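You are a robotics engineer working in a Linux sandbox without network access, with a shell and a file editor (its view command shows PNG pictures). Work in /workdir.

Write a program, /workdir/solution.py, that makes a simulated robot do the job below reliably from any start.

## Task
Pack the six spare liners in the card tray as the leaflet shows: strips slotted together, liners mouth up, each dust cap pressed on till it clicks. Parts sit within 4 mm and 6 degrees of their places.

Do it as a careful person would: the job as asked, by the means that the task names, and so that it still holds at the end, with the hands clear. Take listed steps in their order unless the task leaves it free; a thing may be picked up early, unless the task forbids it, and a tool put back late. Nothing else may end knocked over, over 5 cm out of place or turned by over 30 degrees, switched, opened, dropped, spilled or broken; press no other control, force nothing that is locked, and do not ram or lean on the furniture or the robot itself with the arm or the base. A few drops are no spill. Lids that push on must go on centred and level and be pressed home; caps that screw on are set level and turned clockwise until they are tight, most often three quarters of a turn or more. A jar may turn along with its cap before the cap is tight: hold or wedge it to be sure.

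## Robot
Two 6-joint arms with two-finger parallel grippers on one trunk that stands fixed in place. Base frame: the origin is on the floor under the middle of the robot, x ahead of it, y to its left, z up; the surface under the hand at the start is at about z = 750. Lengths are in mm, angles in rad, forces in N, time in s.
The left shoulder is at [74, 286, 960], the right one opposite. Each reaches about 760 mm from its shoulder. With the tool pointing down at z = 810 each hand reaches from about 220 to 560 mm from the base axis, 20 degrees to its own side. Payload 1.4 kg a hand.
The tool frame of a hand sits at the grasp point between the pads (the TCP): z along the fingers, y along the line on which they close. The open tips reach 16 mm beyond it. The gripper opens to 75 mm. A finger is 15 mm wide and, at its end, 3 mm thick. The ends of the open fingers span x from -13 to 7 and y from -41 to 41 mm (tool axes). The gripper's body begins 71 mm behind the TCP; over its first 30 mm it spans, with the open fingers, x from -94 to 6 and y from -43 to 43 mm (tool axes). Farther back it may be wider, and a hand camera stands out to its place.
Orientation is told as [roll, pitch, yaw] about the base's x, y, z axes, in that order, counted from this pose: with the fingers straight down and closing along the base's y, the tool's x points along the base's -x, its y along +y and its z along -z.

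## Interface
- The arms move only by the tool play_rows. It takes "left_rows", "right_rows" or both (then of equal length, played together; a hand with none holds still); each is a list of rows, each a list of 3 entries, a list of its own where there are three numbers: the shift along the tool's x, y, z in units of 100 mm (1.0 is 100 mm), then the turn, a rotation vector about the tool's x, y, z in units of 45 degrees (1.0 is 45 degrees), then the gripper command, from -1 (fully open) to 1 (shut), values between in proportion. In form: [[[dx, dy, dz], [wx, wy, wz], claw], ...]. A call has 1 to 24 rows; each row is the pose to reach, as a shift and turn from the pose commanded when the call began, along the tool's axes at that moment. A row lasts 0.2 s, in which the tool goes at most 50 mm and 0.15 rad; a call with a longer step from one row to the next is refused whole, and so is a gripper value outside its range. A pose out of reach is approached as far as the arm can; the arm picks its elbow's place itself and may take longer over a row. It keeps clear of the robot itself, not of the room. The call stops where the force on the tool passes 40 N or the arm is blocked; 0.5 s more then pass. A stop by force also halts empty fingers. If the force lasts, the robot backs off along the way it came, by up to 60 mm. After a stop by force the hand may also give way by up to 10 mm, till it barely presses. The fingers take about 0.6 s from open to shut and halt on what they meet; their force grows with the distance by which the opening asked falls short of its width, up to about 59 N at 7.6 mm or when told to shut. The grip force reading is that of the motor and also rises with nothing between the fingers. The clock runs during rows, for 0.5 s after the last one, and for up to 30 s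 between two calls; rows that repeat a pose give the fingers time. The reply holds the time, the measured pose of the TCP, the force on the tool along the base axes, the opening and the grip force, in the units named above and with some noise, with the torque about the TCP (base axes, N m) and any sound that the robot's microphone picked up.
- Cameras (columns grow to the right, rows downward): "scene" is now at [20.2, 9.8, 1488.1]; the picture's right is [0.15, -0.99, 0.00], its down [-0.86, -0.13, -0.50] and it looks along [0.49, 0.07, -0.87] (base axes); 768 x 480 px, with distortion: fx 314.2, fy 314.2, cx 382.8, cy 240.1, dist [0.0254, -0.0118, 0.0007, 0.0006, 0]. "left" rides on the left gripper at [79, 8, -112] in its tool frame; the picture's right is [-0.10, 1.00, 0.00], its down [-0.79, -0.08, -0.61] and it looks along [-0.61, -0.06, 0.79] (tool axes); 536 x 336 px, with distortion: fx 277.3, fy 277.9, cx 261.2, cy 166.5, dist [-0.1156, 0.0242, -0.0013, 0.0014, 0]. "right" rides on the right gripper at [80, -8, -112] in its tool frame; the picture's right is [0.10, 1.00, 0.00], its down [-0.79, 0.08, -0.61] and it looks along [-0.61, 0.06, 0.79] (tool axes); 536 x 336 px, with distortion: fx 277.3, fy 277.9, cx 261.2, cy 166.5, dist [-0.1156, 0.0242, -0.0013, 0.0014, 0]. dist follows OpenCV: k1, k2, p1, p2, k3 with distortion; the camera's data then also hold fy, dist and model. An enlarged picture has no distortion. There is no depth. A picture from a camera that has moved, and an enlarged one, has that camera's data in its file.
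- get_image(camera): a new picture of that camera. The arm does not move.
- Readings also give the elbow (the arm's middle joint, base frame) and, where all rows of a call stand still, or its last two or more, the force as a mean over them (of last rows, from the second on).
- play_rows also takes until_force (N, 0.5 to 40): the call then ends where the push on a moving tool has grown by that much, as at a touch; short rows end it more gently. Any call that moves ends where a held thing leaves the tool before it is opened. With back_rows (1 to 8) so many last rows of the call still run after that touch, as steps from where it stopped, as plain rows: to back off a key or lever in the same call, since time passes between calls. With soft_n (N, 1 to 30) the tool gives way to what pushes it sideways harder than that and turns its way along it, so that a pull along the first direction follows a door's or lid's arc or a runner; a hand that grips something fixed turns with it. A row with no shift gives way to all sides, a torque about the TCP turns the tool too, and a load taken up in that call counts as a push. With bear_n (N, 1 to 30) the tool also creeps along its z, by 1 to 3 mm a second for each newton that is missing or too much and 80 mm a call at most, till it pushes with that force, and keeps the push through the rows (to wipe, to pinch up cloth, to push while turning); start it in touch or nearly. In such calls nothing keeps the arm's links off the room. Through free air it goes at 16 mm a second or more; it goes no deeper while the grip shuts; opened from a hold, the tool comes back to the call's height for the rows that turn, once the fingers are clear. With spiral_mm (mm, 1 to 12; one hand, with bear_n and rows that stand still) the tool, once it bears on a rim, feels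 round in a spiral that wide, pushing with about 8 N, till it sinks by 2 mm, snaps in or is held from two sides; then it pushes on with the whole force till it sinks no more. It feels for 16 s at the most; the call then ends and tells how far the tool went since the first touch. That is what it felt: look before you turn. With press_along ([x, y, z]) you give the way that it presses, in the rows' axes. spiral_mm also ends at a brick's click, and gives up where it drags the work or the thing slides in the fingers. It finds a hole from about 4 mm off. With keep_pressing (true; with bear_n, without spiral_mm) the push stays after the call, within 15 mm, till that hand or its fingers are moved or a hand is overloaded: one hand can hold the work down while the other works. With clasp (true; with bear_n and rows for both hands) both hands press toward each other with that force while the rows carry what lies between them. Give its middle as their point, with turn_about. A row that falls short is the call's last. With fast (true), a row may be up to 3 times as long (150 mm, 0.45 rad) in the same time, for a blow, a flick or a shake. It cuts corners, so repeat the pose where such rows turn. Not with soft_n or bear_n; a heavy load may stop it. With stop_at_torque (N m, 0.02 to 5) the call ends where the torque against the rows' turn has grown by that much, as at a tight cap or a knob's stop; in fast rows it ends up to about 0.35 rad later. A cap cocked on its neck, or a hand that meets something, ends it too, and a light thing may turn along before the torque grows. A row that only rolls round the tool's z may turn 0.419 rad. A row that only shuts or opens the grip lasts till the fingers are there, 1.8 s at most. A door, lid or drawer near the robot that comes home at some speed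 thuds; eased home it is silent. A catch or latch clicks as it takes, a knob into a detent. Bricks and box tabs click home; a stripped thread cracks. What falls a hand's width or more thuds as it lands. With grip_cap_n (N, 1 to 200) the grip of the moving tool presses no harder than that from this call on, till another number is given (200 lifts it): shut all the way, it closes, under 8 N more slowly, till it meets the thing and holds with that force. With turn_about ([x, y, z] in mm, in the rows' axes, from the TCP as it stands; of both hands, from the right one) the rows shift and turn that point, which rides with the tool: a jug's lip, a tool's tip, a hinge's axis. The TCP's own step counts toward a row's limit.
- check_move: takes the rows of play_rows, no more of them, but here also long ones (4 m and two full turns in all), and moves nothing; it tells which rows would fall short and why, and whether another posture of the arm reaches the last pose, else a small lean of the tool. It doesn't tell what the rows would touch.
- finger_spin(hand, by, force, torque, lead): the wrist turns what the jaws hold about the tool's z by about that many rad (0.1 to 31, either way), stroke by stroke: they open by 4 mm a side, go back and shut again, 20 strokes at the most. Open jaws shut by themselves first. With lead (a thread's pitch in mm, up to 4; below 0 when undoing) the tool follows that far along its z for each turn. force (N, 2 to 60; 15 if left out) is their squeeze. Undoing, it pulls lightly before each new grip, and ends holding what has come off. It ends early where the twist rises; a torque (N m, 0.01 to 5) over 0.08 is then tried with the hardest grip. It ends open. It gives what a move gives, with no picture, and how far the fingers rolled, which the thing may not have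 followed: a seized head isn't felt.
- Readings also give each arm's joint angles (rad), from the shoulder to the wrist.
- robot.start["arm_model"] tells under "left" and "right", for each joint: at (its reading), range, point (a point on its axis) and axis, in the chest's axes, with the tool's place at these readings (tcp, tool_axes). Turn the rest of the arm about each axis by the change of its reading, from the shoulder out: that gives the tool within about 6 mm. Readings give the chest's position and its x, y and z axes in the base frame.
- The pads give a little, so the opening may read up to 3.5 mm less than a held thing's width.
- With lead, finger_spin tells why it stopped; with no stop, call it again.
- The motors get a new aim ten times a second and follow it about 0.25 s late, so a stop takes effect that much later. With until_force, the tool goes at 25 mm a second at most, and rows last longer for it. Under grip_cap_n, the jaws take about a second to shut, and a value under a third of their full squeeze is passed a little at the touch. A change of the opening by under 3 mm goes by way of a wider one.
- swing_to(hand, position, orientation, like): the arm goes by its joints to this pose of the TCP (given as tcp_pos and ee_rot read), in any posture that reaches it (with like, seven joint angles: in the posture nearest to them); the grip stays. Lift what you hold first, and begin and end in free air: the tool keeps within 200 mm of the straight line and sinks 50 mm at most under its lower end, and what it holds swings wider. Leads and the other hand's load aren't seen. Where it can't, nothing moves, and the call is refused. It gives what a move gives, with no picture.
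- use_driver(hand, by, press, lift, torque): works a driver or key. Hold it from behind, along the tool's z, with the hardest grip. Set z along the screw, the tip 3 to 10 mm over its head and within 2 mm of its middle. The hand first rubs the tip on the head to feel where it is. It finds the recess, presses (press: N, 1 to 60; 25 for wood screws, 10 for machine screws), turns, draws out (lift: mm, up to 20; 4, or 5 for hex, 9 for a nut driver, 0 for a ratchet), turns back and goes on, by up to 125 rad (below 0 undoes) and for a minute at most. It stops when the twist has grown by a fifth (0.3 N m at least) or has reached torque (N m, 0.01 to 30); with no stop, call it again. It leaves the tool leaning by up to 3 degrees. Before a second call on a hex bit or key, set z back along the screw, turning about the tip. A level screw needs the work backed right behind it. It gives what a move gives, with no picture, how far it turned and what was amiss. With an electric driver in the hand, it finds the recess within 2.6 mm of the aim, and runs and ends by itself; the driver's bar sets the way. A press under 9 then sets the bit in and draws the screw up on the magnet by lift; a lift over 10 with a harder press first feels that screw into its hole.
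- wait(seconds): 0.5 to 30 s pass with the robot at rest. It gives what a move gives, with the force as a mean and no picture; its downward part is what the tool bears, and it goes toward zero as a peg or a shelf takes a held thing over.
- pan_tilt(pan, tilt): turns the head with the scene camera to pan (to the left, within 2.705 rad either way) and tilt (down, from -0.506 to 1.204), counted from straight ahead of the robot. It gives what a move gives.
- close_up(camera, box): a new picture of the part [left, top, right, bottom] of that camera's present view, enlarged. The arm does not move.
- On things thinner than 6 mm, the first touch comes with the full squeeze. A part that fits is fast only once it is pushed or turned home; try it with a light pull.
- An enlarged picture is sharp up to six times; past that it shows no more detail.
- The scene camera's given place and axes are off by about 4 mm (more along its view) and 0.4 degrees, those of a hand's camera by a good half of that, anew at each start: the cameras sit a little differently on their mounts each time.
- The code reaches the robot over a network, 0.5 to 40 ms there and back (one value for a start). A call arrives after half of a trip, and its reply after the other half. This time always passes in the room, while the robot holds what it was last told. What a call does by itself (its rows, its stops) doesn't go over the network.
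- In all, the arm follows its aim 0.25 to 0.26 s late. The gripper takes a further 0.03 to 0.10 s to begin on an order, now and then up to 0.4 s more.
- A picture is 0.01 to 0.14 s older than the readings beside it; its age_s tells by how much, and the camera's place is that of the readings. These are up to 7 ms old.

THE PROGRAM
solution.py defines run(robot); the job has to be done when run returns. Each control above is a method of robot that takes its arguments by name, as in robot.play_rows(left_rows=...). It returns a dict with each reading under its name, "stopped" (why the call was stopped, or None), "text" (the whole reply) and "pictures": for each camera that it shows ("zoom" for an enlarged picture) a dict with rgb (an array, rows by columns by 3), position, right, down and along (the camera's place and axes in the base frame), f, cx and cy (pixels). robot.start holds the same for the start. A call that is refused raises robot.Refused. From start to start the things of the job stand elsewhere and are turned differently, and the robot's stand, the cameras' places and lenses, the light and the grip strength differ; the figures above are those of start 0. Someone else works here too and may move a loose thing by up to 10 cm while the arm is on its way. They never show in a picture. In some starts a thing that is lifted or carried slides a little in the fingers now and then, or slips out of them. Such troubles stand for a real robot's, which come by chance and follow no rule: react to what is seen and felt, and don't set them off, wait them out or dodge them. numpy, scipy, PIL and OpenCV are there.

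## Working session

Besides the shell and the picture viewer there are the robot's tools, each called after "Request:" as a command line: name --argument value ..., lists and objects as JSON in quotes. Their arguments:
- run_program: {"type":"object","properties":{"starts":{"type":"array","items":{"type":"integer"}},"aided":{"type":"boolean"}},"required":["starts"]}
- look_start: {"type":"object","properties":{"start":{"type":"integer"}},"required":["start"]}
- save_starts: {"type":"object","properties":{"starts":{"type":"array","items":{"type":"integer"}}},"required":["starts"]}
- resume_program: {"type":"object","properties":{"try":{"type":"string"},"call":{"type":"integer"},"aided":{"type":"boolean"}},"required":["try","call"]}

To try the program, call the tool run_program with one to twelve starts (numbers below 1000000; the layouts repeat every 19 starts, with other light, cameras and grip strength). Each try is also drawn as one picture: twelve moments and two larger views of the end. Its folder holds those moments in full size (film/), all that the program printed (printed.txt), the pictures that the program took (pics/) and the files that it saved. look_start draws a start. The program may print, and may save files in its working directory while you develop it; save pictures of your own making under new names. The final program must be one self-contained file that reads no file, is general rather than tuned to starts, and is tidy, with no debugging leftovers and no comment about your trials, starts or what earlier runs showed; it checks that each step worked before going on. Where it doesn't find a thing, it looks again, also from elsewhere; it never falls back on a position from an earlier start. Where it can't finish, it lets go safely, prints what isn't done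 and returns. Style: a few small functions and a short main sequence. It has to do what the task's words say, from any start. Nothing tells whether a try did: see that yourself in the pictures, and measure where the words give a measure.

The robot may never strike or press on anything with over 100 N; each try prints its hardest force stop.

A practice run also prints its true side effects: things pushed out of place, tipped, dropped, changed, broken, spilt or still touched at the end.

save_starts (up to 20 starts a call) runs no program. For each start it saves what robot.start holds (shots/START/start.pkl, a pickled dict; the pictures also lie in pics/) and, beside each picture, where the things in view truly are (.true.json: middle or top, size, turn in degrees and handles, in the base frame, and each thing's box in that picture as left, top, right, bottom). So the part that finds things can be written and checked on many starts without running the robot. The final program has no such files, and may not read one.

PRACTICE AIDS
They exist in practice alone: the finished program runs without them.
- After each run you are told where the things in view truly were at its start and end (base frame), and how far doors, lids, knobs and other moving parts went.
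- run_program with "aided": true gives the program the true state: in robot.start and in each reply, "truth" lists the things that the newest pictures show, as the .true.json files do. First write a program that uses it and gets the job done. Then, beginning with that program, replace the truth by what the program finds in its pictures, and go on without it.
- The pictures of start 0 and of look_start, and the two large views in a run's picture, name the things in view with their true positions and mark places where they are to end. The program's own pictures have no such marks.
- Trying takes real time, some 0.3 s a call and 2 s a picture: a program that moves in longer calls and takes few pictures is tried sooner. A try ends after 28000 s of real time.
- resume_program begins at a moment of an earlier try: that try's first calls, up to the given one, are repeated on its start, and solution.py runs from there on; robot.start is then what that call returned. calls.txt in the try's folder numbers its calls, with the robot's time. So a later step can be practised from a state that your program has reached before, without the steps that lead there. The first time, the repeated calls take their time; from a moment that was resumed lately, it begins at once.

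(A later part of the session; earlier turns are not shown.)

```bash
cd /workdir && cat src/i_strips.py src/j_main.py
```

```text
# ---------------------------------------------------------------- the strips

RIM = TRAY_HEIGHT - CARD       # how far a strip sinks from the tray's rim to its floor


def show_strip(cell, arm, place):
    """Holds the strip above the tray with its face to the head, and inspects it. False if it can't."""
    yaw, rise = grid(np.arange(-80, 81, 10) * DEG, (95, 110, 130))
    poses = cell.tray.pose @ place @ shift(0, 0, rise) @ turn(Z, yaw)
    joints = arm.joints_for(poses @ inverse(arm.held.pose), 0.04)
    scores = np.where(clearance(arm, joints, cell.things(), arm.width, arm.held) > 12, -0.15 * np.abs(yaw) + np.minimum(rise, 110) / 100, -np.inf)
    for i in np.flatnonzero(scores > -np.inf):
        eye = carry(inverse(poses[i]), cell.head.eye)
        rays = unit(carry(poses[i], strip_outline(arm.held.kind, eye)[:, :3]) - cell.head.eye)
        centres, radii = arm_spheres(arm, joints[i], arm.width)
        free = (length(np.cross(rays[:, None], centres - cell.head.eye)) > radii + 7).all(1)
        scores[i] += free.mean() + 2 * min(abs(unit(eye)[1]), 0.35)
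    if scores.max() == -np.inf:
        return False
    cell.travel(arm, joints[scores.argmax()])
    return inspect_strip(cell, arm)


def inspect_strip(cell, arm):
    """Learns how the strip sits in the fingers by way of the tray, which both the head and the hand see. False if it can't."""
    tray_near, strip = cell.see_tray(arm), arm.load
    view = cell.head_look(np.vstack([strip.hull(15), cell.tray.hull(10)]))
    tray_far = widening_fit(view, cell.tray, spread(3, 3, 1, 0.3, 0.3, 1), cell.things(but=cell.tray) + [strip])
    expected = Thing(strip.kind, tray_far.pose @ inverse(tray_near) @ strip.pose)
    slides = transfer(spread(4, 0.7, 4, 0.5, 4, 0.4), shift(origin(inverse(arm.held.pose))))
    strip_far = widening_fit(view, expected, slides, cell.things())
    note("far strip", view, strip_far, expected, cell.things())
    seen = min(tray_far.support, strip_far.support) > 0.6 and strip_far.count > 25
    if seen:
        arm.held.pose = arm.held.pose @ nudge(as_step(inverse(expected.pose) @ strip_far.pose) * [1, 0, 1, 0, 1, 0])
    return seen


def strip_at(arm, ahead, near_height, far_height):
    """The tool's pose over the grooves, from the heights of the strip's near corner (at +x) and its far one."""
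    pitch = (far_height - near_height) / (STRIP_LENGTH[arm.held.kind] - 6)
    return shift(ahead, 0, (near_height + far_height) / 2) @ turn(Y, pitch) @ inverse(arm.held.pose)


def rub_end(cell, arm, seat, end, stroke, then):
    """Rubs one bottom corner over the rim and moves on to a stance. Returns which of the corners have sunk."""
    half = STRIP_LENGTH[arm.held.kind] / 2 - 3
    corners = np.array([X, -X]) * half
    arm.rub(*carry(arm.held.pose, corners[[end, 1 - end]]), arm.load.pose[:3, 1] * stroke, 4)
    rim = cell.see_tray(arm) @ seat @ shift(0, 0, RIM)
    note("rubbed", *(carry(inverse(rim) @ arm.load.pose, corners) - corners).T)
    arm.line_to(rim @ strip_at(arm, *then), 2, touching=True)
    note("ends", end, *(carry(inverse(rim) @ arm.load.pose, corners) - corners).T)
    heights = carry(inverse(rim) @ arm.load.pose, corners)[:, 2]
    if end == 0 and heights[0] > -8:       # a corner that rests on the rim tells how high the strip sits in the fingers
        arm.held.pose = arm.held.pose @ shift(0, 0, -np.clip(heights[0] + 1, -4, 4))
    return heights < (-8, -5.5)


def find_grooves(cell, arm, seat):
    """Gets first the near end into its groove and then, with that end drawn against the wall, the far one."""
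    for ahead, stroke in ((0, 7), (-2, -8), (1.5, 9), (-3.5, -10)):
        rim = cell.see_tray(arm) @ seat @ shift(0, 0, RIM)
        arm.line_to(rim @ strip_at(arm, ahead, 9, 19), 6, touching=True)
        arm.settle(rim @ strip_at(arm, ahead, 6, 16), 1.3)
        arm.line_to(rim @ strip_at(arm, ahead, 0, 10), 2, touching=True)
        sunk = rub_end(cell, arm, seat, 0, stroke, (3, -12, 0))
        for pull, way in ((3, -1), (6, 1)):
            if sunk[0] and not sunk[1]:
                if pull > 3:
                    arm.line_to(cell.see_tray(arm) @ seat @ shift(0, 0, RIM) @ strip_at(arm, pull, -12, 1), 2, touching=True)
                sunk = rub_end(cell, arm, seat, 1, way * stroke, (pull, -16, -12))
        if sunk.all():
            return
    raise Trouble(f"the {arm.held.kind} does not find its grooves")


def strip_height(arm, place):
    """How far the held strip's higher end is above a place."""
    return carry(inverse(place) @ arm.load.pose, np.array([X, -X]) * STRIP_LENGTH[arm.held.kind] / 2)[:, 2].max()


def sink_strip(cell, arm, seat):
    """Lowers the strip along its grooves. Where it seems to lag it may have slid in the fingers, so the head looks."""
    for height in (22, 5, -5, -6, -8):
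        place = cell.see_tray(arm) @ seat
        arm.line_to(place @ shift(0, 0, height) @ inverse(arm.held.pose), 4, touching=True)
        note("down", height, strip_height(arm, place), arm.force)
        if strip_height(arm, place) > height + 9:
            inspect_strip(cell, arm)
        if height < 0 and strip_height(arm, place) < 4.5:
            return
        if strip_height(arm, place) > height + 18:
            break
    raise Trouble(f"the {arm.held.kind} does not go down to the floor")


def regrip_strip(cell, arm, seat):
    """Stands the strip on the bench and grips it so as to suit its seat. Returns the seat, turned the better way."""
    grips, now, seats = strip_grips(arm.held, [0]), inverse(arm.held.pose), seat @ BOTH_WAYS
    costs = grips.cost + seating_costs(arm, cell.tray.pose @ seats[:, None], grips.holding, cell.things())
    costs[:, grips.holding[:, :3, 1] @ now[:3, 1] < 0] = np.inf
    way = costs.min(1).argmin()
    best = np.argsort(costs[way])[:3]
    regrip(cell, arm, np.eye(4), grips.holding[best], costs[way, best])
    return seats[way]


def holds_well(cell, arm, seat):
    grip = inverse(arm.held.pose)
    return carry(grip, 15 * Z)[2] < STRIP_HEIGHT - 15 and seating_costs(arm, cell.tray.pose @ seat, grip[None], cell.things()) < POOR_GRIP


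def put_strip(cell, arm, seat):
    if arm.held.pose[0, 0] < 0:
        seat, arm.held.pose = seat @ BOTH_WAYS[1], arm.held.pose @ BOTH_WAYS[1]
    if not (show_strip(cell, arm, seat) and holds_well(cell, arm, seat)):
        seat = regrip_strip(cell, arm, seat)
        if not show_strip(cell, arm, seat):
            raise Trouble("the head does not see the strip over the tray")
    cell.travel(arm, arm.reach(cell.tray.pose @ seat @ shift(0, 0, 85) @ inverse(arm.held.pose)))
    find_grooves(cell, arm, seat)
    sink_strip(cell, arm, seat)


# ---------------------------------------------------------------- the job

PUT = {"long strip": put_strip, "short strip": put_strip, "liner": put_liner, "cap": put_cap}


def fetch(cell, things, choose):
    """Picks up one of the things, as chosen. A fallen liner is first studied, and may need a second grip."""
    plan = choose(things)
    if plan.arm and plan.thing is not plan.arm.held and tilt(plan.thing.pose) > 10 * DEG:
        cell.study(plan.arm, plan.thing)
        plan = choose([plan.thing])
    note("PLAN", plan)
    if plan.arm and plan.thing is not plan.arm.held:
        pick_up(cell, plan)
    if plan.arm and plan.place is None:
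        regrip_liner(cell, plan.arm)
        plan = choose([plan.arm.held])
        note("PLAN", plan)
    if plan.place is None:
        raise Trouble(f"no arm can carry the next {things[0].kind}")
    return plan


def set_aside(cell, thing):
    place = cell.tray_home @ SEATS[thing.kind][0]
    later = filled_tray(cell) if thing.kind == "cap" else filled_tray(cell)[:1]
    plan = fetch(cell, [thing], lambda things: staged_carry(cell, things[0], place, later))
    set_down(cell, plan.arm, plan.place)


def clear_tray(cell):
    """Stands up elsewhere any liner that leans on the tray."""
    for thing in cell.held:
        set_aside(cell, thing)
    for liner in cell.parts("liner"):
        if tilt(liner.pose) > 10 * DEG and cell.tray.distance(liner.hull(0)).min() < 15:
            set_aside(cell, liner)


def uncover_caps(cell):
    """Moves into the open any cap that the filled tray would hem in, and first what is in the way of that."""
    clear_tray(cell)
    for cap in cell.parts("cap"):
        enough = pick_cost(cell, cap, cell.fixed) + 1.5
        if cap not in cell.loose or pick_cost(cell, cap, cell.fixed + filled_tray(cell)) <= enough:
            continue
        drag_tray(cell, drag_away_from(cell, cap, enough))
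        for neighbour in sorted(cell.loose, key=lambda thing: thing.distance(origin(cap.pose)))[1:3]:
            without = [thing for thing in cell.things(but=cap) if thing is not neighbour]
            if pick_cost(cell, cap, cell.things(but=cap)) > max(enough, pick_cost(cell, cap, without) + 1):
                set_aside(cell, neighbour)
        if pick_cost(cell, cap, cell.things(but=cap)) < enough + 1:
            set_aside(cell, cap)


def draw_tray_near(cell):
    drag_tray(cell, drag_for_strips(cell))


def put_tray_back(cell):
    """Slides the tray back to about where it stood, if it is far off."""
    step = as_step(inverse(cell.tray_home) @ cell.tray.pose)
    excess = max(length(step[:3]) / 28, abs(step[5]) / (16 * DEG))
    if excess > 1 and not cell.held:
        drag_tray(cell, plan_drag(cell, between(cell.tray_home, cell.tray.pose, 0.3 / excess)))


def free_a_cap(cell):
    """Where all caps that are left are hard to grip, sweeps one out into the open."""
    for _ in range(3):
        caps = [cap for cap in cell.parts("cap") if cap in cell.loose]
        easiest = min((pick_cost(cell, cap, cell.things(but=cap)) for cap in caps), default=0)
        plan = cheapest(plan_slide(cell, cap) for cap in caps) if easiest > 2.2 else NO_CARRY
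        if plan.cost >= easiest + 1:
            return
        note("PLAN", plan)
        slide_cap(cell, plan)


def pack(cell, kind):
    """Fills the seats of one kind of part, those far from the working arm first."""
    while cell.free_seats(kind):
        base = cell.arms[kind != "liner"].base
        seat = max(cell.free_seats(kind), key=lambda seat: length(origin(cell.tray.pose @ seat) - base))
        if not cell.parts(kind):
            cell.search(kind)
        if kind == "liner":
            put_tray_back(cell)
        if kind == "cap":
            free_a_cap(cell)
        tray = cell.tray.pose
        plan = fetch(cell, cell.parts(kind), lambda things: choose_carry(cell, things, tray @ seat))
        if length(origin(plan.place - tray @ seat)) > 1:
            set_down(cell, plan.arm, plan.place)
            continue
        PUT[kind](cell, plan.arm, inverse(tray) @ plan.place)
        cell.packed.append(Thing(kind, seat))
        let_go(plan.arm, HANDLING[kind].release, HANDLING[kind].back)
        note("DONE", cell, kind)


def get_clear(cell, arm):
    """Lifts a hand away from whatever it touches."""
    if not still_holds(arm) and arm.opening < OPEN:
        arm.held = None
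        arm.grip(min(arm.width + 12, OPEN))
    for _ in range(5):
        if clearance(arm, arm.joints, cell.things(), arm.width, arm.held) > 15:
            break
        ways = [Z, Z - unit(origin(arm.pose) - arm.base)] + [-arm.pose[:3, 2]]
        poses = shift(30 * unit(np.array(ways if arm.held else ways[::-1]))) @ arm.pose
        for pose in poses[~np.isnan(arm.joints_for(poses)[:, 0])][:1]:
            arm.line_to(pose, 7, touching=True)


def recover(cell, afresh):
    """Gets the hands clear and looks anew. To begin afresh, a liner or cap in hand is set down."""
    for arm in cell.arms:
        get_clear(cell, arm)
    for arm in cell.arms:
        if arm.held and not cell.track_tray():
            cell.travel(arm, arm.aside)
            cell.find_tray(cell.head_view(cell.overview()))
        if arm.held and arm.held.kind in PROFILES and afresh:
            set_aside(cell, arm.held)
    if not cell.held:
        cell.survey()


def persist(cell, step, *details):
    """Does a step, and takes it up again after each setback for as long as there is progress."""
    setbacks = collections.Counter()
    while True:
        try:
            if setbacks:
                recover(cell, setbacks[len(cell.packed)] in (2, 4))
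            return step(cell, *details)
        except (Trouble, cell.robot.Refused) as setback:
            note("SETBACK", setback)
            setbacks[len(cell.packed)] += 1
            if setbacks[len(cell.packed)] > 5:
                raise
            print(f"Setback: {setback}.")


def withdraw(cell, arm):
    """Rests whatever the hand still holds on the bench, and parks the arm."""
    get_clear(cell, arm)
    if arm.held and arm.held.kind in PROFILES:
        set_aside(cell, arm.held)
    elif arm.held:
        rest_on_bench(cell, arm, np.eye(4), inverse(arm.held.pose)[None], np.zeros(1))
        let_go(arm, OPEN, 60)
    cell.park(arm)


def run(robot):
    cell = Cell(robot)
    try:
        cell.first_survey()
        for arm in cell.arms:
            persist(cell, Cell.calibrate, arm)
        persist(cell, clear_tray)
        persist(cell, draw_tray_near)
        persist(cell, pack, "long strip")
        persist(cell, pack, "short strip")
        persist(cell, uncover_caps)
        persist(cell, pack, "liner")
        persist(cell, pack, "cap")
    except (Trouble, robot.Refused) as trouble:
        print(f"Giving up: {trouble}.")
    for arm in cell.arms if cell.tray else []:
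        with contextlib.suppress(Trouble, robot.Refused):
            withdraw(cell, arm)
    left_over = [f"{len(cell.free_seats(kind))} x {kind}" for kind in SEATS if cell.free_seats(kind)]
    print(f"Not packed: {', '.join(left_over)}." if left_over else "The tray is packed.")
```

```bash
cd /workdir && cat src/f_plan.py
```

```text
# ---------------------------------------------------------------- keeping clear

# The links as spheres: the joint that carries each, its place in that joint's frame, its radius.
LINK_SPHERES = [(1, (0, 0, 170), 42), (2, (0, 0, 0), 50), (2, (65, 0, 60), 40), (2, (125, 0, 60), 38),
                (2, (185, 0, 60), 38), (3, (0, 0, 0), 45), (3, (74, 0, 55), 42)]
FAR = 60.0


def room_around(centres, radii, things):
    """For each set of spheres, its least distance from the things, up to FAR."""
    room = np.full(centres.shape[:-1], FAR)
    for thing in things:
        near = np.ones(room.shape, bool)
        if thing.kind in PROFILES:
            near = np.abs(centres - origin(thing.pose)).max(-1) < PROFILES[thing.kind][-1, 0] + 30 + radii + FAR
        room[near] = np.minimum(room[near], thing.distance(centres[near]) - np.broadcast_to(radii, room.shape)[near])
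    return room.min(-1)


def arm_spheres(arm, joints, opening, held=None):
    frames = arm.frames(joints)
    hand = np.vstack([hand_spheres(opening)] + ([held.spheres()] if held else []))
    links = np.stack([carry(frames[joint], at) for joint, at, _ in LINK_SPHERES], -2)
    return np.concatenate([carry(frames[-1], hand[:, :3]), links], -2), np.r_[hand[:, 3], [r for _, _, r in LINK_SPHERES]]


def own_room(arm, centres, radii):
    """How far the hand keeps off the deck, the shoulder and the upper arm, and the wrist off the first joint's axis."""
    hand, links, radii = centres[:, :-len(LINK_SPHERES)], centres[:, -len(LINK_SPHERES):], radii[:-len(LINK_SPHERES)]
    gaps = [Thing("deck", shift(0, 0, BENCH)).distance(hand) - 38, length(hand - arm.base + 20 * Z) - 95, length(hand - links[:, :1]) - 75]
    return np.minimum((np.min(gaps, 0) - radii).min(-1), length(links[:, -2:, :2] - arm.base[:2]).min(-1) - 60)


def clearance(arm, joints, things, opening, held=None):
    """The least room around the arm at each row of joint angles; far below zero where it can't get there."""
    valid = ~np.isnan(joints[..., 0])
    room = np.full(valid.shape, -99.0)
    if valid.any():
        centres, radii = arm_spheres(arm, joints[valid], opening, held)
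        above_bench = centres[..., 2] - radii - BENCH
        above_bench[(radii < 10) & (above_bench > 0)] = FAR       # the fingers may come close
        own = own_room(arm, centres, radii)
        room[valid] = np.min([room_around(centres, radii, things), above_bench.min(-1), np.where(own > 0, FAR, own)], 0)
    return room


def plan_route(arm, goal, things):
    """Joint angles to pass on the way to the goal: the shortest of many routes that keeps well clear."""
    random = np.random.default_rng(0)
    ends = np.array([arm.joints, goal])
    end_room = clearance(arm, ends, things, arm.width, arm.held)
    end_places = origin(arm.frames(ends)[-1])
    for wanted, scatter in ((45, 0.0), (45, 0.2), (25, 0.3), (10, 0.5)):
        heights = random.uniform(0, 1, (60, 2, 1)) ** 2
        heights[0] = 0
        raised = ends + heights * [0, -0.7, 0, 0.2, 0, 0] + random.normal(0, scatter, (60, 2, 6))
        raised[..., 1] = np.maximum(raised[..., 1], min(-0.6, *ends[:, 1]))
        corners = np.insert(np.tile(ends, (60, 1, 1)), [1, 1], np.clip(raised, JOINT_LOW + 0.03, JOINT_HIGH - 0.03), 1)
        routes = np.concatenate([np.linspace(corners[:, i], corners[:, i + 1], count, axis=1) for i, count in enumerate((10, 36, 10))], 1)
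        places = origin(arm.frames(routes)[-1])
        for i in np.argsort(length(np.diff(places, axis=1)).sum(1)):
            away = length(places[i, :, None] - end_places)
            needed = np.minimum(wanted, np.minimum(np.maximum(end_room, 0) + 0.12 * away, end_room + 0.6 * away).min(1) - 1)
            high_enough = places[i, :, 2].min() > min(BENCH + 130, end_places[:, 2].min() - 3)
            if high_enough and (clearance(arm, routes[i], things, arm.width, arm.held) >= needed).all():
                return corners[i, 1:]
    raise Trouble(f"no clear route for the {arm.side} arm")


def viewpoints(arm, target, things, count):
    """Postures, as unlike one another as can be, from which the hand's camera faces a point."""
    azimuth, slant, roll, distance = grid(np.arange(-90, 91, 15) * DEG, np.arange(10, 56, 15) * DEG,
                                          np.arange(-75, 76, 25) * DEG, (290, 350))
    cameras = (shift(target) @ turn(Z, heading(target - arm.base) + azimuth) @ turn(Y, np.pi - slant)
               @ shift(0, 0, -distance) @ turn(Z, np.pi / 2 + roll) @ turn(X, -12 * DEG))
    joints = arm.joints_for(cameras @ inverse(arm.mount), 0.12)
    joints = joints[(clearance(arm, joints, things, OPEN) > 45) & (origin(cameras @ inverse(arm.mount))[:, 2] > BENCH + 150)]
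    if not len(joints):
        return []
    chosen = [joints[length(joints - joints.mean(0)).argmin()]]
    while len(chosen) < count:
        unlike = length((joints[:, None] - chosen) * [2, 2, 2, 1.5, 1, 0.5]).min(1)
        chosen.append(joints[unlike.argmax()])
    return chosen


# ---------------------------------------------------------------- choosing grips

# The opening to pick a thing with and to let go with, the width it reads when held, how far
# the hand stands back before and after, how high it lifts and from how high it comes down.
Handling = collections.namedtuple("Handling", "opening release width back lift drop")
HANDLING = {"long strip": Handling(30, 20, 3, 60, 40, 95), "short strip": Handling(30, 20, 3, 60, 40, 95),
            "liner": Handling(75, 63, 55.5, 90, 44, 88), "cap": Handling(66, 50, 38.5, 50, 28, 40),
            "tray": Handling(34, 26, 7, 55, 0, 0)}
SPINS = np.arange(-180, 180, 15) * DEG
WEDGED = 12      # degrees of slant

# Ways to hold a thing: the tool's pose in its frame on closing and once it hangs free, and the cost of each.
Grips = collections.namedtuple("Grips", "closing holding cost")
Carry = collections.namedtuple("Carry", "cost arm thing closing holding place", defaults=(None,) * 5)
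NO_CARRY = Carry(np.inf)


def strip_grips(strip, slants=(0, 3, 5, 7, 9, 20, 24)):
    """A far strip is met at a slant. It can lean a little in its rails; at more slant the fingers only wedge it."""
    spots = (0, -CELL, CELL) if strip.kind == "long strip" else (-30, 30)
    along, flip, pitch, slant = grid(spots, (0, np.pi), np.arange(-65, 31, 5) * DEG, np.union1d(slants, np.negative(slants)))
    lean = np.clip(slant, -5, 5) * (np.abs(slant) < WEDGED)
    tool = shift(0, 0, 1.5) @ turn(Z, flip) @ turn(Y, pitch) @ DOWN
    closing = shift(along, 0, 9) @ turn(X, lean * DEG) @ shift(0, 0, 43) @ turn(X, (slant - lean) * DEG) @ tool
    cost = np.interp(np.abs(slant), (0, 5, 9, 24), (0, 1, 9, 14)) + 3 * (pitch + 20 * DEG) ** 2 + np.abs(along) / 40
    return Grips(closing, shift(along, 0, 52) @ tool, cost)


def slide_out(kind, closing, holding):
    """How far a wedged strip has to slide along its rails to be free of the holder; zero for all other grips."""
    wedged = (closing[..., 1] * holding[..., 1]).sum(-1) < np.cos(WEDGED * DEG)
    return wedged * np.copysign(STRIP_LENGTH.get(kind, 0) / 2 + 70, -closing[..., 0, 3])


def round_grips(height, spin, pitch, depth, cost):
    """Grips across a round thing, which touch it depth mm beyond the tool's point."""
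    tool = shift(0, 0, height) @ turn(Z, spin) @ turn(Y, pitch) @ DOWN @ shift(0, 0, -depth)
    return Grips(tool, tool, cost)


def liner_grips(liner):
    if tilt(liner.pose) < 10 * DEG:
        spin, pitch = grid(SPINS, np.arange(-55, 1, 5) * DEG)
        return round_grips(80, spin, pitch, 6, (pitch + 15 * DEG) ** 2)
    height, side, roll, pitch = grid((45, 78), (0, np.pi), np.arange(-20, 21, 10) * DEG, np.arange(-145, 146, 10) * DEG)
    return round_grips(height, side + roll, pitch, 4, np.abs(roll) + 0.3 * np.abs(pitch))


def cap_grips(cap):
    spin, pitch = grid(np.arange(-180, 180, 7.5) * DEG, np.r_[-50:-40:2.5, -40:6:5] * DEG)
    return round_grips(9, spin, pitch, 11, 3 * (pitch + 12 * DEG) ** 2)


def tray_grips(tray):
    walls = np.array([shift(x, 67.5, 53) for x in (-CELL, 0, CELL)] + [shift(100, y, 53) @ turn(Z, 90 * DEG) for y in (-32, 32)])
    side, wall, flip, pitch = grid((0, np.pi), range(len(walls)), (0, np.pi), np.arange(-50, 21, 10) * DEG)
    tool = turn(Z, side) @ walls[wall] @ turn(Z, flip) @ turn(Y, pitch) @ DOWN
    return Grips(tool, tool, pitch ** 2)


GRIPS = {"long strip": strip_grips, "short strip": strip_grips, "liner": liner_grips, "cap": cap_grips, "tray": tray_grips}


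def strain(joints):
    """A cost that grows toward the joints' limits; infinite beyond them."""
    spare = np.minimum(joints - JOINT_LOW, JOINT_HIGH - joints)
    return np.nan_to_num((8 * np.maximum([0.3, 0.3, 0.55, 0.25, 0.25, 0.25] - spare, 0) ** 2).sum(-1), nan=np.inf)


def crowding(room, wanted):
    return np.where(room > 0.3 * wanted, 4 * np.maximum(1 - room / wanted, 0) ** 2, np.inf)


def awkwardness(arm, stages, others, opening, wanted):
    """The cost of each way through these stages of tool poses, from the joints' strain and the lack of room."""
    joints = arm.joints_for(np.array(stages), 0.04)
    cost = strain(joints).max(0)
    able = cost < np.inf
    cost[able] += crowding(clearance(arm, joints[:, able], others, opening).min(0), wanted)
    return cost


def cheapest(carries):
    return min([NO_CARRY, *carries], key=lambda plan: plan.cost)


def usable_grips(arm, thing, others):
    """The grips with which the arm can pick the thing up, or the one by which it already holds it."""
    if thing is arm.held:
        return Grips(inverse(thing.pose)[None], inverse(thing.pose)[None], np.zeros(1))
    way, grips = HANDLING[thing.kind], GRIPS[thing.kind](thing)
    picks = thing.pose @ grips.closing
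    slides, spheres = slide_out(thing.kind, *grips[:2]), Thing(thing.kind, np.eye(4)).spheres()
    freed = thing.pose @ shift(slides, 0, 0)
    stages = [picks, picks @ shift(0, 0, -way.back), shift(0, 0, way.lift) @ freed @ grips.closing]
    cost = grips.cost + awkwardness(arm, stages, others, way.opening, 14)
    cost[slides != 0] += crowding(room_around(carry(freed[slides != 0], spheres[:, :3]), spheres[:, 3], others), 5)
    able = cost < np.inf
    cost[able] += crowding(clearance(arm, arm.joints_for(picks)[able], [thing], way.opening), 4)
    best = np.argsort(cost)[:min(200, (cost < np.inf).sum())]
    return Grips(grips.closing[best], grips.holding[best], cost[best])


def seating_costs(arm, place, grips, others):
    """The cost of lowering a strip to a place, for each of these grips."""
    tools, way = place @ grips, HANDLING["long strip"]
    steep = np.where(grips[..., 2, 2] < -np.cos(48 * DEG), 0, np.inf)
    return steep + awkwardness(arm, [tools, tools @ shift(0, 0, -way.back), shift(0, 0, way.drop) @ tools], others, way.release, 9)


def plan_carry(arm, thing, others, places, place_costs=0.0):
    """The cheapest way for an arm to take a thing to one of the places."""
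    way, grips = HANDLING[thing.kind], usable_grips(arm, thing, others)
    grip, place = grid(range(len(grips.cost)), range(len(places)))
    if not len(grip):
        return NO_CARRY
    tools = places[place] @ grips.holding[grip]
    joints = arm.joints_for(np.array([tools, tools @ shift(0, 0, -way.back), shift(0, 0, way.drop) @ tools]), 0.06)
    cost = grips.cost[grip] + (place_costs + np.zeros(len(places)))[place] + strain(joints).max(0)
    order = np.argsort(cost)[:(cost < np.inf).sum()]
    best = NO_CARRY
    for batch in np.array_split(order, len(order) // 150 + 1):
        if not len(batch) or best.cost < cost[batch[0]] + 0.2:
            break
        total = cost[batch] + crowding(clearance(arm, joints[:, batch], others, way.release).min(0), 9)
        i = batch[total.argmin()]
        best = cheapest([best, Carry(total.min(), arm, thing, grips.closing[grip[i]], grips.holding[grip[i]], places[place[i]])])
    return best
```

```bash
cd /workdir && cat src/g_cell.py
```

```text
# ---------------------------------------------------------------- the workplace

def note(*a, **k):
    pass


# Where the parts belong, in the tray's frame and in the leaflet's order.
CELLS = [shift(x * CELL, y * CELL / 2, CARD) for x in (-1, 0, 1) for y in (-1, 1)]
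SEATS = {"long strip": [shift(0, 0, CARD)],
         "short strip": [shift(x * CELL / 2, 0, CARD) @ turn(Z, 90 * DEG) for x in (1, -1)],
         "liner": CELLS,
         "cap": [at @ shift(0, 0, LINER_HEIGHT - CAP_DEPTH) for at in CELLS]}
BOTH_WAYS = turn(Z, np.array([0, np.pi]))
WORK_AREA = np.array([(200, 680, 0), (280, 680, 125), (820, 680, 125), (190, -560, 0), (800, -450, 0)]) + BENCH * Z


class Cell:
    """The robot and what it knows of the things on the bench."""

    def __init__(self, robot):
        self.robot = robot
        self.arms = [Arm(robot, "left"), Arm(robot, "right")]
        self.head = self.bench = self.tray = self.tray_home = self.holder = self.rack = None
        self.fixed = [Thing("trunk", shift(0, 0, BENCH)), Thing("clutter", shift(800, -560, BENCH))]
        self.loose, self.packed = [], []       # packed things have their pose in the tray's frame

    @property
    def contents(self):
        return [Thing(thing.kind, self.tray.pose @ thing.pose) for thing in self.packed]

    @property
    def held(self):
        return [arm.held for arm in self.arms if arm.held]

    def things(self, but=None):
        return [thing for thing in self.fixed + self.loose + [self.tray] + self.contents if thing is not but]

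    def parts(self, kind):
        """The part of this kind that a hand holds, or else the loose ones."""
        return [thing for thing in self.held if thing.kind == kind] or [thing for thing in self.loose if thing.kind == kind]

    def free_seats(self, kind):
        return [seat for seat in SEATS[kind] if not any(np.allclose(thing.pose, seat) for thing in self.packed)]

    def inset(self, points):
        """How far points are from the bench's edge."""
        return -(points[..., :2] @ self.bench[:, :2].T + self.bench[:, 2]).max(-1)

    # ---- moving about

    def park(self, arm):
        if np.abs(arm.joints - arm.parked).max() > 0.15:
            arm.follow(plan_route(arm, arm.parked, self.things()))

    def travel(self, arm, joints):
        """Parks the other arm and takes this one to a posture, the last stretch after a fresh reading."""
        self.park(self.arms[arm is self.arms[0]])
        route = np.vstack([arm.joints, plan_route(arm, joints, self.things())])
        route = np.vstack([np.linspace(a, b, 30) for a, b in zip(route, route[1:])])
        remaining = row_count(arm.frames(route[::-1])[-1], 1.0)[::-1]
        if remaining[0] > 120:
            arm.follow(route[remaining > 40])
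            route = route[remaining <= 40]
        arm.follow(route, 20)

    # ---- looking with the head

    def head_view(self, picture):
        """A view from the head, blind where the arms are."""
        view = View(picture, self.head.pose)
        for arm in self.arms:
            centres, radii = arm_spheres(arm, arm.joints, arm.width)
            for pixel, size in zip(view.project(centres), (radii + 7) * view.focal[0] / length(centres - view.eye)):
                cv2.circle(view.blind, tuple(pixel.astype(int).tolist()), int(size), 1, -1)
        return view

    def enlarge(self, box):
        return self.robot.close_up(camera="scene", box=[float(edge) for edge in box])["pictures"]["zoom"]

    def head_look(self, points):
        return self.head_view(self.enlarge(self.head.box_around(points)))

    def overview(self):
        """The whole bench, joined from six enlarged pictures."""
        full = np.array(self.head.rgb.shape[1::-1])
        pixels = np.clip(self.head.project(WORK_AREA), 1, full - 1)
        size = full * (np.ptp(pixels, axis=0) / full / [3, 2]).max() * 1.06
        low, high = np.minimum(pixels.min(0), full - size - 1), np.maximum(pixels.max(0) - size, 0)
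        corners = np.stack(grid(np.linspace(low[0], high[0], 3), (low[1], high[1])), -1)
        return mosaic([self.enlarge(np.r_[corner, corner + size]) for corner in corners])

    def first_survey(self):
        """Swings the arms aside and finds everything."""
        for arm in self.arms:
            arm.follow([np.r_[arm.joints[0], arm.parked[1:]], arm.parked])
        self.robot.pan_tilt(pan=0.12, tilt=0.95)
        picture = self.robot.get_image(camera="scene")["pictures"]["scene"]
        self.head = View(picture, camera_pose(picture))
        overview = self.overview()
        rough = find_fixture(self.head_view(overview), "tray")
        height = Fit(self.head_look(rough.hull(20)), rough, spread(8, 8, 10, 0.3, 0.3, 2)).pose[2, 3]
        self.head = View(picture, shift(0, 0, BENCH - height) @ self.head.pose)
        view = self.head_view(overview)
        self.tray, self.holder, self.rack, leaflet = (find_fixture(view, kind) for kind in ("tray", "holder", "rack", "leaflet"))
        self.fixed += [self.holder, self.rack, leaflet]
        self.bench, self.tray_home = find_bench(view), self.tray.pose
        self.take_stock(view)

    def survey(self):
        """Parks the arms and finds the loose things anew."""
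        for arm in self.arms:
            self.park(arm)
        view = self.head_view(self.overview())
        self.find_tray(view)
        self.take_stock(view)

    def find_tray(self, view):
        if not self.track_tray(view):
            found = nearest_turn(find_fixture(view, "tray").pose, self.tray.pose)
            self.tray.pose, self.tray_home = found, found @ inverse(self.tray.pose) @ self.tray_home

    def track_tray(self, view=None):
        """Follows a small shift of the tray; False if the head doesn't see it there."""
        view = view or self.head_look(self.tray.hull(30))
        others = self.things(but=self.tray) + [arm.load for arm in self.arms if arm.held]
        fit = widening_fit(view, self.tray, spread(5, 5, 0.3, 0.15, 0.15, 2.5), others)
        note("headtray", view, fit, self.tray, others)
        if fit.support < 0.6 or fit.count < 50:
            return False
        self.tray.pose = levelled(fit.pose, BENCH)
        return True

    def take_stock(self, view):
        """Finds the loose parts, and keeps in mind those that are now hidden."""
        before, self.loose = [thing for thing in self.loose if thing.kind in PROFILES], []
        for kind, slot in HOLDER_SLOTS:
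            fit = Fit(view, Thing(kind, self.holder.pose @ slot), spread(20, 1, 1, 3, 0.2, 0.5), self.things())
            if fit.support > 0.62 and self.missing(kind) > 0:
                self.loose.append(Thing(kind, self.holder.pose @ slot @ shift(carry(inverse(self.holder.pose), origin(fit.pose)) * X)))
        self.add_parts(view)
        hidden = view.covered(self.things(), 8)
        for thing in before:
            if self.missing(thing.kind) > 0 and self.is_new(thing) and sample(hidden, view.project(thing.hull(0).mean(0))):
                self.loose.append(thing)
        note("stock", view, self)

    def add_parts(self, view):
        """Takes note of the liners and caps that a view shows and that were not known."""
        for liner in find_upright_liners(view, self.things()):
            lip = view.project(carry(liner.pose, LINER_HEIGHT * Z))
            raised = view.on_plane(lip, BENCH + PLATE + LINER_HEIGHT) - LINER_HEIGHT * Z
            if length(carry(self.rack.pose, RINGS + PLATE * Z) - raised).min() < 20:
                liner.pose = shift(raised)
            if length(origin(self.tray.pose @ np.array(CELLS)) - raised).min() > 35 and self.is_new(liner):
                self.loose.append(liner)
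            self.packed += [Thing("liner", seat) for seat in self.free_seats("liner") if length(origin(self.tray.pose @ seat) - raised) < 12]
        self.loose += filter(self.is_new, find_caps(view, self.things()))
        self.loose += find_fallen_liners(view, self.things(), self.missing("liner"))

    def is_new(self, thing):
        return all(length(origin(other.pose - thing.pose)) > 30 for other in self.loose if other.kind == thing.kind)

    def missing(self, kind):
        return len(SEATS[kind]) - sum(thing.kind == kind for thing in self.loose + self.packed + self.held)

    # ---- looking with the hands

    def calibrate(self, arm):
        """Learns the errors of an arm's readings from views of the tray."""
        for joints in viewpoints(arm, carry(self.tray.pose, 40 * Z), self.things(), 7):
            self.travel(arm, joints)
            view = arm.look()
            fit = widening_fit(view, self.tray, 2 * arm.doubt(view, self.tray.pose), self.things(but=self.tray))
            note("cal", view, fit, self.tray)
            if fit.support > 0.8 and fit.count > 100:
                arm.learn(view, fit, self.tray.pose)
        if len(arm.sightings) < 4:
            raise Trouble(f"the {arm.side} hand's camera did not find the tray")

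    def see_tray(self, arm):
        """The tray's pose as this hand now sees it."""
        view, others = arm.look(), self.things(but=self.tray) + ([arm.load] if arm.held else [])
        fit = widening_fit(view, self.tray, 2 * arm.doubt(view, self.tray.pose) + spread(3, 3, 1, 0.2, 0.2, 1.5), others)
        note("tray", view, fit, self.tray, others)
        if fit.support < 0.65 or fit.count < 40:
            raise Trouble("the tray is not where it was")
        self.tray.pose = levelled(fit.pose, BENCH)
        return fit.pose

    def see(self, arm, thing):
        """A thing's pose as this hand now sees it."""
        if thing is self.tray:
            return self.see_tray(arm)
        view = arm.look(None if thing.kind in STRIP_LENGTH else thing.hull(25))
        play = spread(5, 5, 1, 0.5, 0.1, 0.5) if tilt(thing.pose) < 10 * DEG else spread(2, 2, 2, 2, 0.5, 0)
        covariance, others = arm.doubt(view, thing.pose) + play, self.things(but=thing)
        fit = Fit(view.yellowness(), thing, covariance, others, cap_silhouette) if thing.kind == "cap" else Fit(view, thing, covariance, others)
        note("see", view, fit, thing, self.things(but=thing))
        if fit.support < 0.5 or fit.count < 20:
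            self.loose.remove(thing)
            raise Trouble(f"a {thing.kind} is not where it was")
        return fit.pose

    def search(self, kind):
        """Looks for a part with the head, and then with the hands where the large things hide the bench from it."""
        self.survey()
        for thing, arm in itertools.product((self.tray, self.holder, self.rack), self.arms):
            behind = self.head.on_plane(self.head.project(origin(thing.pose) + 130 * Z), BENCH)
            for joints in viewpoints(arm, behind, self.things(), 2):
                if self.parts(kind):
                    return
                self.travel(arm, joints)
                self.add_parts(arm.look())
                note("search", [self.missing(k) for k in SEATS])
        if not self.parts(kind):
            raise Trouble(f"no further {kind} is in sight")

    def study(self, arm, liner):
        """Settles how a fallen liner lies, from several views of the hand."""
        middle, views = liner.hull(0).mean(0), []
        for joints in viewpoints(arm, middle, self.things(), 3):
            self.travel(arm, joints)
            views.append(arm.look(liner.hull(50)))
        if views:
            pose, score = fit_fallen_liner(views, self.things(but=liner), middle)
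            note("study", views, pose, score)
            if score < 0.6:
                self.loose.remove(liner)
                raise Trouble("a fallen liner is not where it was")
            liner.pose = pose


def nearest_turn(pose, like):
    """The pose or its half turn, whichever is nearer to another."""
    return pose @ BOTH_WAYS[int(pose[:3, 0] @ like[:3, 0] < 0)]


# ---------------------------------------------------------------- choosing what to carry where

REGRIP = 2.0       # the cost of setting a thing down on the way
POOR_GRIP = 3.5    # the cost at which a strip is gripped anew


def arms_for(cell, thing):
    return [arm for arm in cell.arms if arm.held is thing] or cell.arms


def direct_carry(cell, thing, place, others):
    return cheapest(plan_carry(arm, thing, others, place @ turn(Z, SPINS)) for arm in arms_for(cell, thing))


def free_spots(cell, others, count):
    """Places on the bench that are well apart and have the most room around them."""
    spots = np.stack(grid(np.arange(270, 580, 20), np.arange(-330, 540, 20), [BENCH]), -1)
    room = np.min([thing.distance(spots + 10 * Z) for thing in others], 0)
    order = np.argsort(length(spots[:, :2] - [370, 100]) / 8 - np.minimum(room, 110))
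    spots, chosen = spots[order[(room[order] > 50) & (cell.inset(spots[order]) > 60)]], []
    while len(spots) and len(chosen) < count:
        chosen.append(spots[0])
        spots = spots[length(spots - spots[0]) > 85]
    return chosen


def slides_freely(cell, thing, goal):
    """Whether a thing can slide to a pose without coming close, or closer, to any other or to the bench's edge."""
    spheres = Thing(thing.kind, np.eye(4)).spheres()
    way = carry(between(thing.pose, goal, np.linspace(0, 1, 9)), spheres[:, :3])
    others = cell.fixed + cell.loose if thing is cell.tray else cell.things(but=thing)
    rooms = np.array([room_around(way, spheres[:, 3], [other]) for other in others] + [cell.inset(way).min(1) - 20])
    return (rooms >= np.minimum(rooms[:, :1] - 0.5, 12)).all()


def filled_tray(cell):
    """The tray and its liners as they will stand when the caps' turn comes."""
    return [Thing("tray", cell.tray_home)] + [Thing("liner", cell.tray_home @ seat) for seat in CELLS]


def staged_carry(cell, thing, place, later=()):
    """The cheapest way to stand a thing on the bench where it can be gripped better, also once the later things are there.

    A carry without a place only picks up a fallen liner, which then needs another grip.
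    """
    others, stops = cell.things(but=thing), []
    for spot in free_spots(cell, [*others, *later], 8):
        onward = direct_carry(cell, Thing(thing.kind, shift(spot)), place, [*others, *later]).cost
        stops += [(pose, REGRIP + onward) for pose in shift(spot) @ turn(Z, SPINS) if onward < np.inf]
    poses, costs = (np.array([stop[i] for stop in stops]) for i in (0, 1))
    plans = [plan_carry(arm, thing, others, poses, costs) for arm in arms_for(cell, thing)]
    for arm in arms_for(cell, thing):
        if thing.kind == "liner" and (thing is arm.held or tilt(thing.pose) > 10 * DEG):
            plans += [Carry(3 * REGRIP + cost + (grip[2, 0] > 0), arm, thing, grip, grip) for grip, _, cost in zip(*usable_grips(arm, thing, others))]
    return cheapest(plans)


def strip_carry(cell, strip, place):
    """The cheapest way to take a strip to a place, if need be with a second grip on the way."""
    plans, others = [], cell.things(but=strip)
    for arm, stance in itertools.product(arms_for(cell, strip), place @ BOTH_WAYS):
        grips = usable_grips(arm, strip, others)
        costs = grips.cost + np.minimum(seating_costs(arm, stance, grips.holding, others), POOR_GRIP)
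        plans += [Carry(cost, arm, strip, closing, holding, stance) for closing, holding, cost in zip(*grips[:2], costs)]
    return cheapest(plans)


def choose_carry(cell, things, place):
    """The carry that best brings one of the things toward a place. Far liners go first, while the hand has room to lean."""
    def urgency(plan):
        return plan.cost - (origin(plan.thing.pose)[0] / 200 if plan.thing and plan.thing.kind == "liner" else 0)

    if things[0].kind in STRIP_LENGTH:
        return cheapest(strip_carry(cell, strip, place) for strip in things)
    best = min((direct_carry(cell, thing, place, cell.things(but=thing)) for thing in things), key=urgency)
    for thing in sorted(things, key=lambda thing: origin(thing.pose)[0]) if best.cost > REGRIP + 1 else []:
        staged = staged_carry(cell, thing, place)
        if staged.cost < np.inf:
            return cheapest([best, staged])
    return best


def pick_cost(cell, thing, others):
    return min(usable_grips(arm, thing, others).cost.min(initial=np.inf) for arm in cell.arms)


def plan_slide(cell, cap):
    """The cheapest way to sweep a cap, with the flat of the shut fingers, to where it is easy to grip."""
    slope, lean, face = grid(np.arange(0, 61, 10) * DEG, np.arange(-65, 66, 5) * DEG, (-90 * DEG, 90 * DEG))
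    turned = turn(Y, slope) @ turn(X, lean) @ turn(Z, face) @ DOWN
    beyond = np.minimum((6 * np.abs(turned[:, 2, 0]) - 10) / turned[:, 2, 2], 11)
    touches = shift(-CAP_RADIUS - 3 - 3 * slope, 0, 13) @ turned @ shift(0, 0, beyond - 15)
    others, back, plans = cell.things(but=cap), shift(0, 0, -HANDLING["cap"].back), []
    for bearing, distance in itertools.product(SPINS, (40, 75, 110)):
        ahead = carry(turn(Z, bearing), X)
        goal = shift(distance * ahead) @ cap.pose
        onward = pick_cost(cell, Thing("cap", goal), others) if slides_freely(cell, cap, goal) else np.inf
        for arm in cell.arms if onward < np.inf else []:
            way = shift(np.outer([-10, distance / 2, distance], ahead) + origin(cap.pose))[:, None] @ turn(Z, bearing) @ touches
            cost = onward + distance / 300 + slope ** 2 + lean ** 2 / 2 + awkwardness(arm, [*way, way[0] @ back, way[2] @ back], others, 0, 18)
            plans.append(Carry(cost.min(), arm, cap, inverse(cap.pose) @ way[0, cost.argmin()], None, goal))
    return cheapest(plans)


def plan_drag(cell, goal):
    """The cheapest way to slide the tray to a pose."""
    plans, way = [], HANDLING["tray"]
    for arm in cell.arms:
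        grips = usable_grips(arm, cell.tray, cell.things(but=cell.tray))
        for grip, cost in zip(grips.closing[:60], grips.cost):
            stages = np.vstack([between(cell.tray.pose, goal, np.linspace(0.2, 1, 5)) @ grip, [goal @ grip @ shift(0, 0, -way.back)]])
            cost += awkwardness(arm, stages[:, None], cell.fixed + cell.loose, way.release, 20)[0]
            plans.append(Carry(cost, arm, cell.tray, grip, grip, goal))
    return cheapest(plans)


def drag_away_from(cell, cap, enough):
    """A drag of the tray that gives enough room to grip a cap, if it needs more."""
    goals = [shift(carry(turn(Z, bearing), distance * X)) @ cell.tray.pose for distance in (40, 70) for bearing in SPINS[::2]]
    for goal in [cell.tray.pose] + goals:
        if slides_freely(cell, cell.tray, goal) and pick_cost(cell, cap, cell.fixed + [Thing("tray", goal)]) < enough:
            return NO_CARRY if goal is cell.tray.pose else plan_drag(cell, goal)
    return NO_CARRY


def drag_for_strips(cell):
    """A drag of the tray to where the strips are much easier to put in, if there is one."""
    x, y, yaw = grid(np.arange(-120, 41, 20), np.arange(-140, 61, 20), np.arange(-60, 61, 12) * DEG)
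    goals = shift(x, y, 0) @ cell.tray.pose @ turn(Z, yaw)
    effort = np.hypot(x, y) / 200 + np.abs(yaw) / 2
    arm = cell.arms[int(cell.holder.pose[1, 3] < 0)]
    jobs = [(seat @ BOTH_WAYS[:, None], strip_grips(Thing(kind, seat), [0])) for kind in STRIP_LENGTH for seat in cell.free_seats(kind)]
    reach = np.zeros(len(goals))
    for seats, grips in jobs:
        tools = goals[:, None, None] @ seats @ grips.holding[1::2]
        joints = arm.joints_for(np.array([tools, shift(0, 0, HANDLING["long strip"].drop) @ tools]), 0.06)
        reach += (strain(joints).max(0) + grips.cost[1::2]).min((1, 2))
    least = effort + 1.5 * (effort > 0) + 1.5 * reach
    best = NO_CARRY
    for i in itertools.islice((i for i in np.argsort(least) if slides_freely(cell, cell.tray, goals[i])), 60):
        if least[i] > best.cost - 0.2:
            break
        others = cell.fixed + [thing for thing in cell.loose if thing.kind != "long strip"] + [Thing("tray", goals[i])]
        cost = least[i] - reach[i] + sum((grips.cost + seating_costs(arm, goals[i] @ seats, grips.holding, others)).min() for seats, grips in jobs)
        if cost < best.cost:
            plan = plan_drag(cell, goals[i]) if effort[i] else Carry(0)
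            best = cheapest([best, plan._replace(cost=cost + plan.cost / 2)])
    return best
```

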